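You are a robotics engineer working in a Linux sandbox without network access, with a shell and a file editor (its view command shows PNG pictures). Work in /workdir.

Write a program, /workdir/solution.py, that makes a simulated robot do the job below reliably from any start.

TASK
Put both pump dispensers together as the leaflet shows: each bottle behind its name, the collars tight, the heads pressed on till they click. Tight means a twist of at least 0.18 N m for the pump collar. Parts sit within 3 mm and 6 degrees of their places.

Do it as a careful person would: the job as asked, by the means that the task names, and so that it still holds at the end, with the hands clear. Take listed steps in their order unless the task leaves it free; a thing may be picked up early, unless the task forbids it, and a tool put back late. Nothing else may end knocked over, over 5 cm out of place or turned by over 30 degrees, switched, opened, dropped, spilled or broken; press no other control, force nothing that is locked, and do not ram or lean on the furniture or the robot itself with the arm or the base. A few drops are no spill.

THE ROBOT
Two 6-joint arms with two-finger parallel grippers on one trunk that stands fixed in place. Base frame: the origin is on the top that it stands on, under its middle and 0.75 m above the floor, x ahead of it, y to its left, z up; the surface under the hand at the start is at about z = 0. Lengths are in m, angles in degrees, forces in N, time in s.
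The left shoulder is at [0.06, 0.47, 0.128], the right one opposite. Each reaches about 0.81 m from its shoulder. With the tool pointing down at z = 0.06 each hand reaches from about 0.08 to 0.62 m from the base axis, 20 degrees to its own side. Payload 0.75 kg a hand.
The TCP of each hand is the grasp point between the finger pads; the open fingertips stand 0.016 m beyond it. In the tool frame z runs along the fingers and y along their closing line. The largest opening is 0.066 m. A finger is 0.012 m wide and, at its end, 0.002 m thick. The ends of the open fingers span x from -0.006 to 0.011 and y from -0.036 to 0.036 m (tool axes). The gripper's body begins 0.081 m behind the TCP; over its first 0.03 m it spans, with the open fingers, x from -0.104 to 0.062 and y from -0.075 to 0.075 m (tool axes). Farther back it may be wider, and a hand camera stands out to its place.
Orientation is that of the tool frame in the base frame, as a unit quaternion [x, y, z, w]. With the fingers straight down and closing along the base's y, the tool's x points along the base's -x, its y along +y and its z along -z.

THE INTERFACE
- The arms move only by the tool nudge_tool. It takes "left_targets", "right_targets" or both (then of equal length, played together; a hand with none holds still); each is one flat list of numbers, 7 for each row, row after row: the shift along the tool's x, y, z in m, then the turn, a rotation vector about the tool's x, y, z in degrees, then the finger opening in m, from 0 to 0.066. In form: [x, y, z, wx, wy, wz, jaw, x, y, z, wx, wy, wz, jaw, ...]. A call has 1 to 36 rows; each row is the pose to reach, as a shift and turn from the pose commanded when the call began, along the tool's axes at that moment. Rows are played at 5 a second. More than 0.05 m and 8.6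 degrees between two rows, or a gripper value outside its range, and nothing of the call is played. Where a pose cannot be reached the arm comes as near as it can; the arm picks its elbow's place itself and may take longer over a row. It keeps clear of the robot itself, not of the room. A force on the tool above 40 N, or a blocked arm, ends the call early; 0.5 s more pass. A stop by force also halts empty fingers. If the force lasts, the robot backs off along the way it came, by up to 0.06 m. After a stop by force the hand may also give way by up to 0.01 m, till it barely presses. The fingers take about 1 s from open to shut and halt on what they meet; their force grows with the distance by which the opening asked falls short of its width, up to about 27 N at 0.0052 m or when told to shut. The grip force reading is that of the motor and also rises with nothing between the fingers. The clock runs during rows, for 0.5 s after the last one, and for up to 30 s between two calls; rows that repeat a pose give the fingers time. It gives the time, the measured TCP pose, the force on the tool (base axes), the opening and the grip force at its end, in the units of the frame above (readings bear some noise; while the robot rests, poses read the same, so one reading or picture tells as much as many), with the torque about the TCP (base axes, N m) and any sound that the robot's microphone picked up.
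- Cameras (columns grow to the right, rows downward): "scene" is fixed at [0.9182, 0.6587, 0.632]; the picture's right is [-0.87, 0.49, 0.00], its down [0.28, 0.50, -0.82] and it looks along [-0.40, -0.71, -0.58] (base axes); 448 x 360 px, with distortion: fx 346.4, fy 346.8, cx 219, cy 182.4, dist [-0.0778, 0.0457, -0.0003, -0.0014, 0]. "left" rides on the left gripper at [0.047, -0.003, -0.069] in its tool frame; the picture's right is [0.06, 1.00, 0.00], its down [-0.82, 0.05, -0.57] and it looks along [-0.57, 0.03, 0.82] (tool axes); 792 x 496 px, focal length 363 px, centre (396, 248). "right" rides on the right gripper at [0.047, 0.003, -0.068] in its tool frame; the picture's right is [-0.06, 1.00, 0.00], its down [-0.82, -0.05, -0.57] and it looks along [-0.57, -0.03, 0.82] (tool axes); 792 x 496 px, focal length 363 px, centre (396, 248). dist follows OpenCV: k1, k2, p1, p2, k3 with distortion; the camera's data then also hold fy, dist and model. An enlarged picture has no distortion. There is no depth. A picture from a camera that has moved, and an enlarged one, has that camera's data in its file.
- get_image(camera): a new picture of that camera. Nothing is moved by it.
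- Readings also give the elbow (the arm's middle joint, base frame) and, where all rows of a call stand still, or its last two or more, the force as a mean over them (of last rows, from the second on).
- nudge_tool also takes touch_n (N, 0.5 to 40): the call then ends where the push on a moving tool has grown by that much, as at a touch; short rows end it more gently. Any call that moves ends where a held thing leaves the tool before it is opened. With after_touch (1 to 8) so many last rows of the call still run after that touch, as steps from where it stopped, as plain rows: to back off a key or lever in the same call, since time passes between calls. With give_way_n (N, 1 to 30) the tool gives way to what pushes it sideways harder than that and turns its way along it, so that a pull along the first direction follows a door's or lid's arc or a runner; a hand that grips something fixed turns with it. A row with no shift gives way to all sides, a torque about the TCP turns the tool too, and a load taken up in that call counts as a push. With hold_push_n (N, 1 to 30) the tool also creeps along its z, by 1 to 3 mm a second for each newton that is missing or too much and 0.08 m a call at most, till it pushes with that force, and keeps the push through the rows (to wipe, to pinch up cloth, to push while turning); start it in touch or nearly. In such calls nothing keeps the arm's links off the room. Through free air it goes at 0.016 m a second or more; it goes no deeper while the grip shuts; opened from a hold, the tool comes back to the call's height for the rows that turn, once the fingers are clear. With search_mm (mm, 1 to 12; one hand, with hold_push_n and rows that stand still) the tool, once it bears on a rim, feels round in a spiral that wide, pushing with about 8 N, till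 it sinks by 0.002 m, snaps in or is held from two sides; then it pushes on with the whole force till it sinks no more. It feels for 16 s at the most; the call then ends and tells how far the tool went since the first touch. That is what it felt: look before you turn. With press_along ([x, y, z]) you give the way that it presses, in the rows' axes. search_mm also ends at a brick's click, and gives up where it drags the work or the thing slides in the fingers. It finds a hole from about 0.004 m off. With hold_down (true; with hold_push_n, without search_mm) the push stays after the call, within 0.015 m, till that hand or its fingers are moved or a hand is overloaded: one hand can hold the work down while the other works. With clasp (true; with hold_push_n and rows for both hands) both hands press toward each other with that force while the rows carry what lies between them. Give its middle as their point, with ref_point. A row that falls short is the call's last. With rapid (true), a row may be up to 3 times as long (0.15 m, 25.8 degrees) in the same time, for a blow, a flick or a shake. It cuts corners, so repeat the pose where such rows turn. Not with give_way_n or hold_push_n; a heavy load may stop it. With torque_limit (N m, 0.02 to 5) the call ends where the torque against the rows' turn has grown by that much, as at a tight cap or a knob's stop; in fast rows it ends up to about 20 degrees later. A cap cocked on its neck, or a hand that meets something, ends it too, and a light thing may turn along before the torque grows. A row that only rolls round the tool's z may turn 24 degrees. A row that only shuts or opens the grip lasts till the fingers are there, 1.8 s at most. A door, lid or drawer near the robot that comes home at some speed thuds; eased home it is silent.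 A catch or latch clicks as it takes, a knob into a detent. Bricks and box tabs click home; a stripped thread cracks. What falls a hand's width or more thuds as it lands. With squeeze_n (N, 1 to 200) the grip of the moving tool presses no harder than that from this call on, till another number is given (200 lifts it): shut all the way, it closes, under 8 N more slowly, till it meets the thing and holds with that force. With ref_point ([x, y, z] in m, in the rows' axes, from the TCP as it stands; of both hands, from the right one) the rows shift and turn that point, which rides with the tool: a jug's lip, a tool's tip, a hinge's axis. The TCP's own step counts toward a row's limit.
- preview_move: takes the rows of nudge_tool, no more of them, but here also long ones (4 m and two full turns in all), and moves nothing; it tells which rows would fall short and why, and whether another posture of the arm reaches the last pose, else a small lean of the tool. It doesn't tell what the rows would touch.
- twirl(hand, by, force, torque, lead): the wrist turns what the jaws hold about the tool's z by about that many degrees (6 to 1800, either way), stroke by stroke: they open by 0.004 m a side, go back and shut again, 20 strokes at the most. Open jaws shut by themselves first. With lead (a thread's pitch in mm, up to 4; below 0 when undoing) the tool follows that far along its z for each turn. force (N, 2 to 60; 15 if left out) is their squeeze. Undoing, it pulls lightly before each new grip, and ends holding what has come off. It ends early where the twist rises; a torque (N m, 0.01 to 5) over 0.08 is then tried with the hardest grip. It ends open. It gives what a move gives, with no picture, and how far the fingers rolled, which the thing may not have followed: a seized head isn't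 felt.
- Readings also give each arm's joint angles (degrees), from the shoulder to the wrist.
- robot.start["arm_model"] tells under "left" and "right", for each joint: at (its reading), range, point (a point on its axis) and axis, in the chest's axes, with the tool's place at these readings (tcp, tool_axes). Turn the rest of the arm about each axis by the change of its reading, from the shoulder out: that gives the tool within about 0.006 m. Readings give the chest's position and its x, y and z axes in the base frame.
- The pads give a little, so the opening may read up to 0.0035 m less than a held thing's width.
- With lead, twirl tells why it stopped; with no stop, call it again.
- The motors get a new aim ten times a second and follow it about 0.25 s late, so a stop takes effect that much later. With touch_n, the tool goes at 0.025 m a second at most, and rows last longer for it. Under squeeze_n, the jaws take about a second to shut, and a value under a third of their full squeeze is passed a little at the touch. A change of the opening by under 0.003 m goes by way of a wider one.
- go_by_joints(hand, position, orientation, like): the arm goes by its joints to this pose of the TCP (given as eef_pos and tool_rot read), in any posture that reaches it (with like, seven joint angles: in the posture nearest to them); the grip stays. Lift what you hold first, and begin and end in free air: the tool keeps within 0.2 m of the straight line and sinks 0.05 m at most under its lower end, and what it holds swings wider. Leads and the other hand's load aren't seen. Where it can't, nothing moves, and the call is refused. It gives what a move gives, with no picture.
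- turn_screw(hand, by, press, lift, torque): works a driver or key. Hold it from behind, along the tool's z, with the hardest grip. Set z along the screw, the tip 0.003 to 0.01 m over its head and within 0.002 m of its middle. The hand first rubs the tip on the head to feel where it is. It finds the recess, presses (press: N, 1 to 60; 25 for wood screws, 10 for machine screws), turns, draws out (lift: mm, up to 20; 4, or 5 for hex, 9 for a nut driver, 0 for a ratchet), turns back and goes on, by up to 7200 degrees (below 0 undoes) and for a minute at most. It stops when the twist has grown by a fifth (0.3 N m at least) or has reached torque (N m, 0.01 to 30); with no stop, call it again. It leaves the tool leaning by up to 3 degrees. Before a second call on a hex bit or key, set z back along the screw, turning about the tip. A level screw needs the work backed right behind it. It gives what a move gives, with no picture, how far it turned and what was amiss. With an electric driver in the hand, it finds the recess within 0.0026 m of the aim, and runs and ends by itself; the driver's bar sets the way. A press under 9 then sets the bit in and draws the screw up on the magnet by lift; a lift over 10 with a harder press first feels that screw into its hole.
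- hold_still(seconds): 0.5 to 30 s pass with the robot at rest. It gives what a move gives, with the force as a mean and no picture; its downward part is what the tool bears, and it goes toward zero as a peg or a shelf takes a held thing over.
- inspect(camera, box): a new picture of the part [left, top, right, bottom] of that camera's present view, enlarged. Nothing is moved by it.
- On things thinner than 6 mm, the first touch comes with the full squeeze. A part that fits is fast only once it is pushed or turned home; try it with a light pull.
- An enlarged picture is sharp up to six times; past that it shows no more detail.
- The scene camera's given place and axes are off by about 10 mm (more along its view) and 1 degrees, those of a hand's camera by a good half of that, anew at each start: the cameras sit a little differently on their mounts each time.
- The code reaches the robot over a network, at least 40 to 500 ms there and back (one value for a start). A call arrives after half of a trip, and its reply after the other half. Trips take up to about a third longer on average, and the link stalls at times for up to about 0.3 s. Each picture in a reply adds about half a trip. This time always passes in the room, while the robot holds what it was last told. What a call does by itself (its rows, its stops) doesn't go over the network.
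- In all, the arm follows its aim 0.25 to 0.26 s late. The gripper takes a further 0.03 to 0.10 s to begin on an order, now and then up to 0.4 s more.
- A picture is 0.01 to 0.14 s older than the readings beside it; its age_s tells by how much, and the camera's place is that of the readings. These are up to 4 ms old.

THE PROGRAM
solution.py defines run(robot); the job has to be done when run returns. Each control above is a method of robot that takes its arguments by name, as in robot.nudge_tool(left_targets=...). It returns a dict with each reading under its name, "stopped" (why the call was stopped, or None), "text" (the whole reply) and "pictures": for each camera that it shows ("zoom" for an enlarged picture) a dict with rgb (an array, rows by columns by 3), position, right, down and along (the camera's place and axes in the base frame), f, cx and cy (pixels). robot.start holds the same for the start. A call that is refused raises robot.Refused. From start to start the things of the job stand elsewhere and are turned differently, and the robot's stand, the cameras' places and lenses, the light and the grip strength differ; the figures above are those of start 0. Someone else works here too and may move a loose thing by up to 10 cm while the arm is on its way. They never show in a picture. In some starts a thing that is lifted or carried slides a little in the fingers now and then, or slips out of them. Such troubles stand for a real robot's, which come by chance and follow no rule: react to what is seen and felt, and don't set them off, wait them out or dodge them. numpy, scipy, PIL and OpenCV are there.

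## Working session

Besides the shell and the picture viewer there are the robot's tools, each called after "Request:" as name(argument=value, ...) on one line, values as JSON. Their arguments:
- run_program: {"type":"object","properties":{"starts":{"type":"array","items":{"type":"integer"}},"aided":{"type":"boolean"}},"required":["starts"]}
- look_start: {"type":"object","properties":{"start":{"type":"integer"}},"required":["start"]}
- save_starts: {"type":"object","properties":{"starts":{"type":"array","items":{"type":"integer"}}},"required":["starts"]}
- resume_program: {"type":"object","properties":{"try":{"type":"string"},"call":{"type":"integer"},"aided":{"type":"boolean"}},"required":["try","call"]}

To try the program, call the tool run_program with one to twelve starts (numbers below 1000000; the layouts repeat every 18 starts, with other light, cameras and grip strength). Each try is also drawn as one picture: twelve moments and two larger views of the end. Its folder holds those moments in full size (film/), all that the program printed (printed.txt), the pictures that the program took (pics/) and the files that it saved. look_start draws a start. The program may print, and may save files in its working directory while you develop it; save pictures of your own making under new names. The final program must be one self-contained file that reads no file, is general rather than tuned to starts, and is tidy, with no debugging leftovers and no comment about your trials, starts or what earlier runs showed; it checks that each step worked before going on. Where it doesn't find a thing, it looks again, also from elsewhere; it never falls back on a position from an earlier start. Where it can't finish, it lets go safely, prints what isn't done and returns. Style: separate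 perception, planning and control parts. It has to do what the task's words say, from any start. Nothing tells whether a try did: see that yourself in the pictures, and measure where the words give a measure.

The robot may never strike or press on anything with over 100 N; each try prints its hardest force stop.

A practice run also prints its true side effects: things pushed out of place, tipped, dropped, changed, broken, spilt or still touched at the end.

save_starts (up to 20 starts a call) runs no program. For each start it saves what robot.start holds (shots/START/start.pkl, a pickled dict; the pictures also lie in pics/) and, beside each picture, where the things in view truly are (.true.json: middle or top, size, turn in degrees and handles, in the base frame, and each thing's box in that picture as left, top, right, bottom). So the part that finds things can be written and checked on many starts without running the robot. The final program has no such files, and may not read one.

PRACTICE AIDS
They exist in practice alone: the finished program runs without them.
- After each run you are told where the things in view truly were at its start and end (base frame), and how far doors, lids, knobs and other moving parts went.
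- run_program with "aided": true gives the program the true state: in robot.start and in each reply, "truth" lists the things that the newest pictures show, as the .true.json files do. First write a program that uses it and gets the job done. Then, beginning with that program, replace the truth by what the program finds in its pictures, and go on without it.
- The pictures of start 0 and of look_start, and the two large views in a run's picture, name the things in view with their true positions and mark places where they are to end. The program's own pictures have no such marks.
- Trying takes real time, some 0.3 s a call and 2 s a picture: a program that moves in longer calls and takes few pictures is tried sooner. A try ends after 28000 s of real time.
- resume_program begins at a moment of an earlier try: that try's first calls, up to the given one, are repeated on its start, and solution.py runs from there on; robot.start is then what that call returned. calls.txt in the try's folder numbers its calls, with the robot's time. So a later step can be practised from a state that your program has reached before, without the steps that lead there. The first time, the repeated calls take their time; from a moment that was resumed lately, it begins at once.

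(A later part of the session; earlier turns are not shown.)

View /tmp/a.png

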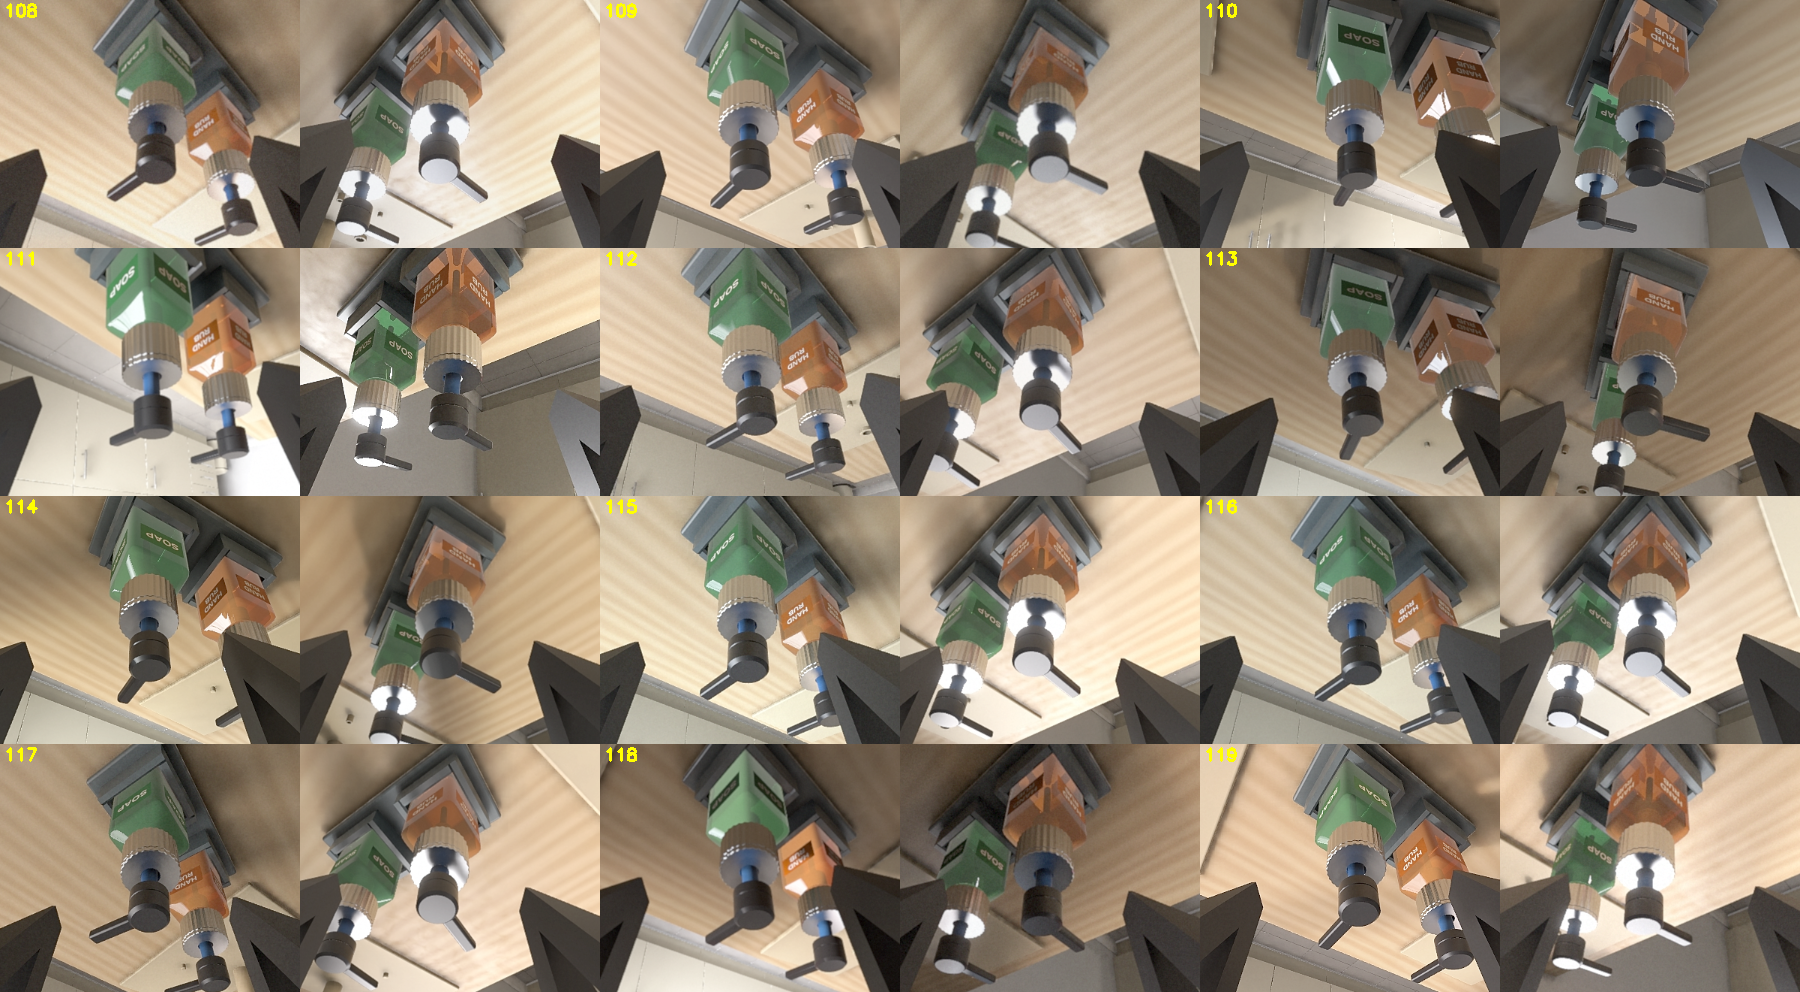

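```bash
cd /workdir/runs; cut -d' ' -f4- 029_*/calls.txt | sed 's/[0-9.]\+/N/g' | sort | uniq -c | sort -rn | head; python3 - <<'EOF'
import glob,re
for d in sorted(glob.glob('029_*')):
    P=sorted((int(m[1]),m[2]) for p in glob.glob(d+'/pics/*.png') for m in [re.search(r'pics/(\d+)_(\w+)',p)])
    runs=[]
    for n,s in P:
        if n==0: continue
        if runs and runs[-1][0]==s[0]: runs[-1][1]+=1
        else: runs.append([s[0],1])
    print(d[-3:],' '.join('%s%-2d'%tuple(r) for r in runs))
EOF
```

```text
   6888 nudge_tool
   1987 get_image
    459 go_by_joints
     12 inspect
108 r7  l7  r5  l1  z1  r6  l6  r5  l5  r6  l6  r4  l4  r4  l4  r5  l5  r23 l23 r8  l8  r1  l5  r1  l5  r1  l5  r1  l5  r1  l1  r1  l1  r1  l1 
109 r7  l7  r2  l2  r1  l1  z1  r6  l6  r5  l5  r6  l6  r4  l4  r4  l4  r5  l5  r26 l20 r8  l8  r5  l1  r5  l1  r1  l1  r3  l1  r5  l1  r1  l1 
110 r7  l7  r2  l2  r5  l1  z1  r6  l6  r5  l5  r6  l6  r4  l4  r4  l4  r5  l5  r23 l20 r8  l8  r1  l3  r1  l1  r5  l5  r5  l5  r5  l1  r1  l1 
111 r7  l7  r2  l2  r1  l1  z1  r11 l6  r5  l5  r6  l6  r4  l4  r4  l4  r5  l5  r26 l20 r8  l11 r1  l5  r1  l5  r1  l5  r1  l5  r1  l3  r1  l1  r5  l1  r1  l1 
112 r7  l7  r2  l2  r1  l1  z1  r6  l6  r5  l5  r6  l6  r4  l4  r4  l4  r5  l5  r25 l20 r8  l8  r5  l1  r5  l1  r5  l1  r1  l3  r1  l1  r1  l5  r1  l1 
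113 r7  l7  r5  l1  z1  r6  l6  r5  l5  r6  l6  r4  l4  r4  l4  r5  l5  r23 l21 r8  l8  r5  l1  r1  l5  r5  l1  r1  l1  r3  l1  r1  l1 
114 r7  l7  r2  l2  r1  l1  z1  r6  l6  r5  l5  r6  l6  r4  l4  r4  l4  r5  l5  r25 l20 r8  l8  r1  l1  r3  l1  r1  l1 
115 r7  l7  r5  l1  z1  r6  l6  r5  l5  r6  l6  r4  l4  r4  l4  r5  l5  r22 l20 r8  l8  r5  l1  r5  l1  r1  l1  r3  l1  r5  l1  r1  l1 
116 r7  l7  r5  l1  z1  r6  l6  r5  l5  r6  l6  r4  l4  r4  l4  r5  l5  r23 l20 r8  l8  r1  l1  r3  l1  r1  l1 
117 r7  l7  r2  l2  r1  l1  z1  r6  l6  r5  l5  r6  l6  r4  l4  r4  l4  r5  l5  r22 l20 r8  l8  r1  l5  r1  l5  r1  l5  r1  l1  r1  l1  r1  l1 
118 r7  l7  r5  l1  z1  r6  l6  r8  l5  r6  l6  r4  l4  r4  l4  r5  l5  r22 l24 r8  l8  r5  l1  r5  l1  r1  l1  r3  l1  r1  l1 
119 r7  l7  r5  l1  z1  r6  l6  r5  l5  r6  l6  r4  l4  r4  l4  r5  l5  r22 l20 r8  l8  r1  l1  r3  l1  r5  l5  r1  l1 
```

```bash
cd /workdir/dev; cat > seq.py <<'EOF'
# seq.py RUN                 -> picture counts per step
# seq.py RUN start:idx:n ... -> sheet of the first n pictures of those groups
import glob,re,sys,cv2,numpy as np
def groups(d):
    P=sorted((int(m[1]),m[2],p) for p in glob.glob(d+'/pics/*.png') for m in [re.search(r'pics/(\d+)_(\w+)',p)])
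    G=[]
    for n,s,p in P:
        if n==0: continue
        if G and G[-1][0]==s[0]: G[-1][1].append(p)
        else: G.append([s[0],[p]])
    z=[g[0] for g in G].index('z') if any(g[0]=='z' for g in G) else -1
    return G[:z+1],G[z+1:]
if len(sys.argv)==2:
    for d in sorted(glob.glob('/workdir/runs/%s_*'%sys.argv[1])):
        a,b=groups(d); f=lambda G:' '.join('%s%d'%(s,len(p)) for s,p in G); print(d.split('start')[1],'%-28s'%f(a),'|',f(b))
else:
    ims=[]
    for a in sys.argv[2:]:
        s,i,n,*k=map(int,a.split(':')); P=groups('/workdir/runs/%s_start%d'%(sys.argv[1],s))[1][i][1][(k or [0])[0]:][:n]
        for p in P:
            im=np.uint8(255*(cv2.resize(cv2.imread(p),(360,225),interpolation=cv2.INTER_AREA)/255)**0.7); cv2.putText(im,'%d %s'%(s,p.split('/')[-1][:-4]),(4,16),0,0.5,(0,255,255),1); ims.append(im)
        while len(ims)%5: ims.append(0*ims[0])
    cv2.imwrite('/tmp/a.png',np.vstack([np.hstack(ims[i:i+5]) for i in range(0,len(ims),5)]))
EOF
python3 seq.py 029 111:0:10 111:15:5 118:2:5 109:12:5 118:13:5
```

```text
(no output)
```

View /tmp/a.png

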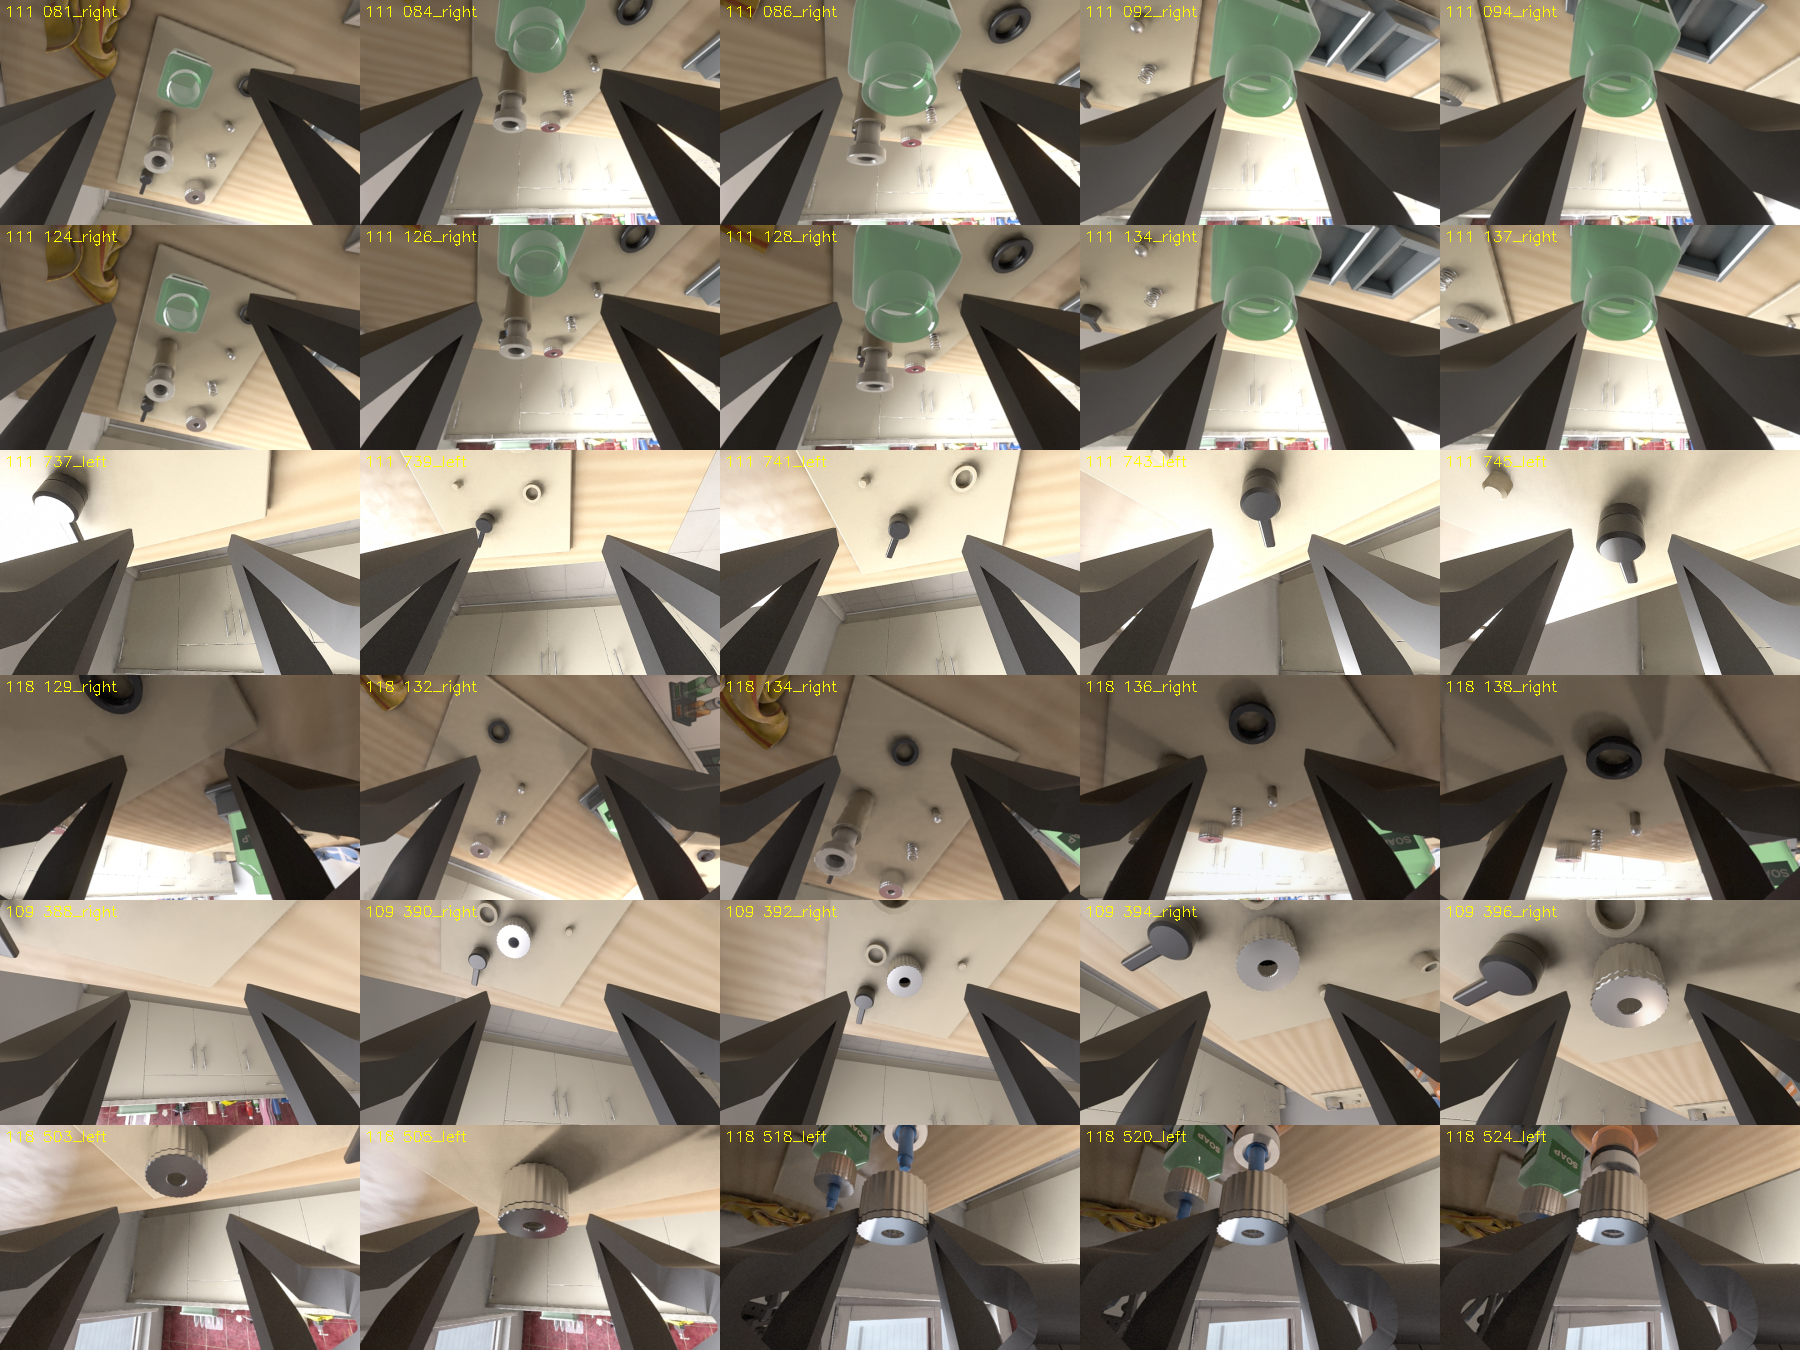

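```bash
cd /workdir/runs; ls -d 01[5-9]_* 02[0-8]_* | wc -l; for f in 01[5-9]_*/log.txt 02[0-8]_*/log.txt; do awk -v f=${f%/log.txt} '/plan_grip/{k=$4" "$5} /TROUBLE/&&!/torque/{ $3=""; print f, k, substr($0,1,95)}' $f | head -4; done | cut -c1-150
```

```text
95
015_start14 left bottle 106 214  the bottle does not go in
015_start14 left bottle 121 246  the bottle does not go in
015_start14 left bottle 131 271  the bottle does not go in
015_start14 left bottle 145 301  the bottle does not go in
015_start2 right bottle 87 137  the bottle does not go in
015_start2 right bottle 97 156  the bottle does not go in
015_start2 right bottle 107 175  the bottle does not go in
015_start2 right bottle 120 196  the bottle does not go in
016_start0 left bottle 100 165  a move was stopped (stopped in row 10 (left hand): the held thing left the tool; the c
016_start0 right collar 392 603  the holder has moved
016_start0 right collar 406 652  the holder has moved
016_start0 right collar 420 698  the holder has moved
016_start1 right collar 356 528  the holder has moved
016_start1 right collar 370 571  the holder has moved
016_start1 right collar 384 617  the holder has moved
016_start1 right collar 398 664  the holder has moved
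016_start14 right collar 376 698  the holder has moved
016_start14 right collar 390 749  the holder has moved
016_start14 right collar 401 790  the holder has moved
016_start14 right collar 415 840  the holder has moved
016_start2 right collar 337 482  the holder has moved
016_start2 right collar 347 520  the holder has moved
016_start2 right collar 357 556  the holder has moved
016_start2 right collar 367 594  the holder has moved
016_start7 right collar 384 692  the holder has moved
016_start7 left collar 453 854  the holder has moved
016_start7 left collar 467 900  the holder has moved
016_start7 left collar 478 940  the holder has moved
016_start9 right ball 227 352  the holder has moved
016_start9 right collar 381 597  the holder has moved
016_start9 right collar 406 719  the holder has moved
016_start9 right collar 431 836  the holder has moved
017_start12 right spring 256 416  a move was stopped (stopped in row 1 (right hand): the held thing left the tool; the c
017_start5 left bottle 109 188  the bottle does not go in
017_start6 right head 552 929  the head does not go in
017_start8  43 68  the holder has moved
017_start8 left head 624 1021  a move was stopped (stopped in row 7 (right hand): the held thing left the tool; the 
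020_start20  52 80  the holder has moved
020_start29 left head 698 1377  the head does not stay straight
020_start32 left head 710 1196  the head does not show on its dispenser
020_start32 left head 733 1242  the left arm does not reach that far
020_start32 left head 738 1251  the left arm does not reach that far
020_start32 left head 743 1261  the left arm does not reach that far
020_start33  41 74  the holder cannot be gripped where it stands
021_start29 left ball 216 401  the left arm does not reach that far
021_start29 left ball 220 410  the left arm does not reach that far
021_start29 left ball 224 420  the left arm does not reach that far
021_start29 left ball 226 426  the left arm does not reach that far
021_start33  43 81  the holder has moved
021_start33  54 109  the holder has moved
021_start33  65 138  the holder has moved
021_start33  76 166  the holder has moved
021_start44 right collar 352 599  the collar does not go in
021_start49 right collar 332 520  the collar does not go in
022_start55 right bottle 79 141  a move was stopped (stopped in row 9 (right hand): the held thing left the tool; the co
022_start58 left barrel 201 299  the barrel does not go in
022_start58 left barrel 210 313  the barrel does not sit in its place
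022_start58 left barrel 227 338  the left arm does not reach that far
022_start58 left barrel 227 338  the left arm does not reach that far
022_start60  43 74  the holder has moved
022_start62 right bottle 72 131  a move was stopped (stopped in row 2 (right hand): the held thing left the tool; the co
022_start64  51 97  the holder has moved
022_start65  43 71  the holder has moved
023_start67 left head 918 1550  the right arm does not reach that far
023_start68 left head 706 1152  the right arm does not reach that far
023_start68 left head 712 1162  the left arm does not reach that far
023_start69 left seal 162 266  the seal does not go in
023_start69 left spring 335 528  the spring does not go in
023_start69 left collar 595 982  the collar is not to be seen
023_start69 left collar 618 1020  the fingers missed the collar
023_start71 left head 752 1182  the left arm does not reach that far
023_start73  43 80  the holder has moved
027_start78 left spring 309 449  the left arm does not reach that far
027_start81 left collar 555 1141  the piston does not show between the fingers
027_start82 left head 711 1220  the left arm does not reach that far
027_start83 left collar 578 1078  the piston does not show between the fingers
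027_start84 left head 737 1419  the right arm does not reach that far
027_start84 left head 745 1434  the head is not in the fingers
027_start84 left head 748 1439  a move was stopped (stopped in row 5 (right hand): the force on the tool passed its l
027_start86 right spring 270 432  the right arm does not reach that far
027_start86 left head 711 1285  the right arm does not reach that far
027_start87 left spring 290 408  the left arm does not reach that far
027_start87 left head 749 1217  the right arm does not reach that far
027_start88 left spring 283 402  the left arm does not reach that far
027_start88 left spring 301 426  the left arm does not reach that far
027_start89 left head 948 1517  the left arm does not reach that far
028_start103 right bottle 76 143  a move was stopped (stopped in row 1 (right hand): the held thing left the tool; the co
028_start92  56 106  the holder has moved
028_start93 right collar 444 661  the right arm does not reach that far
```

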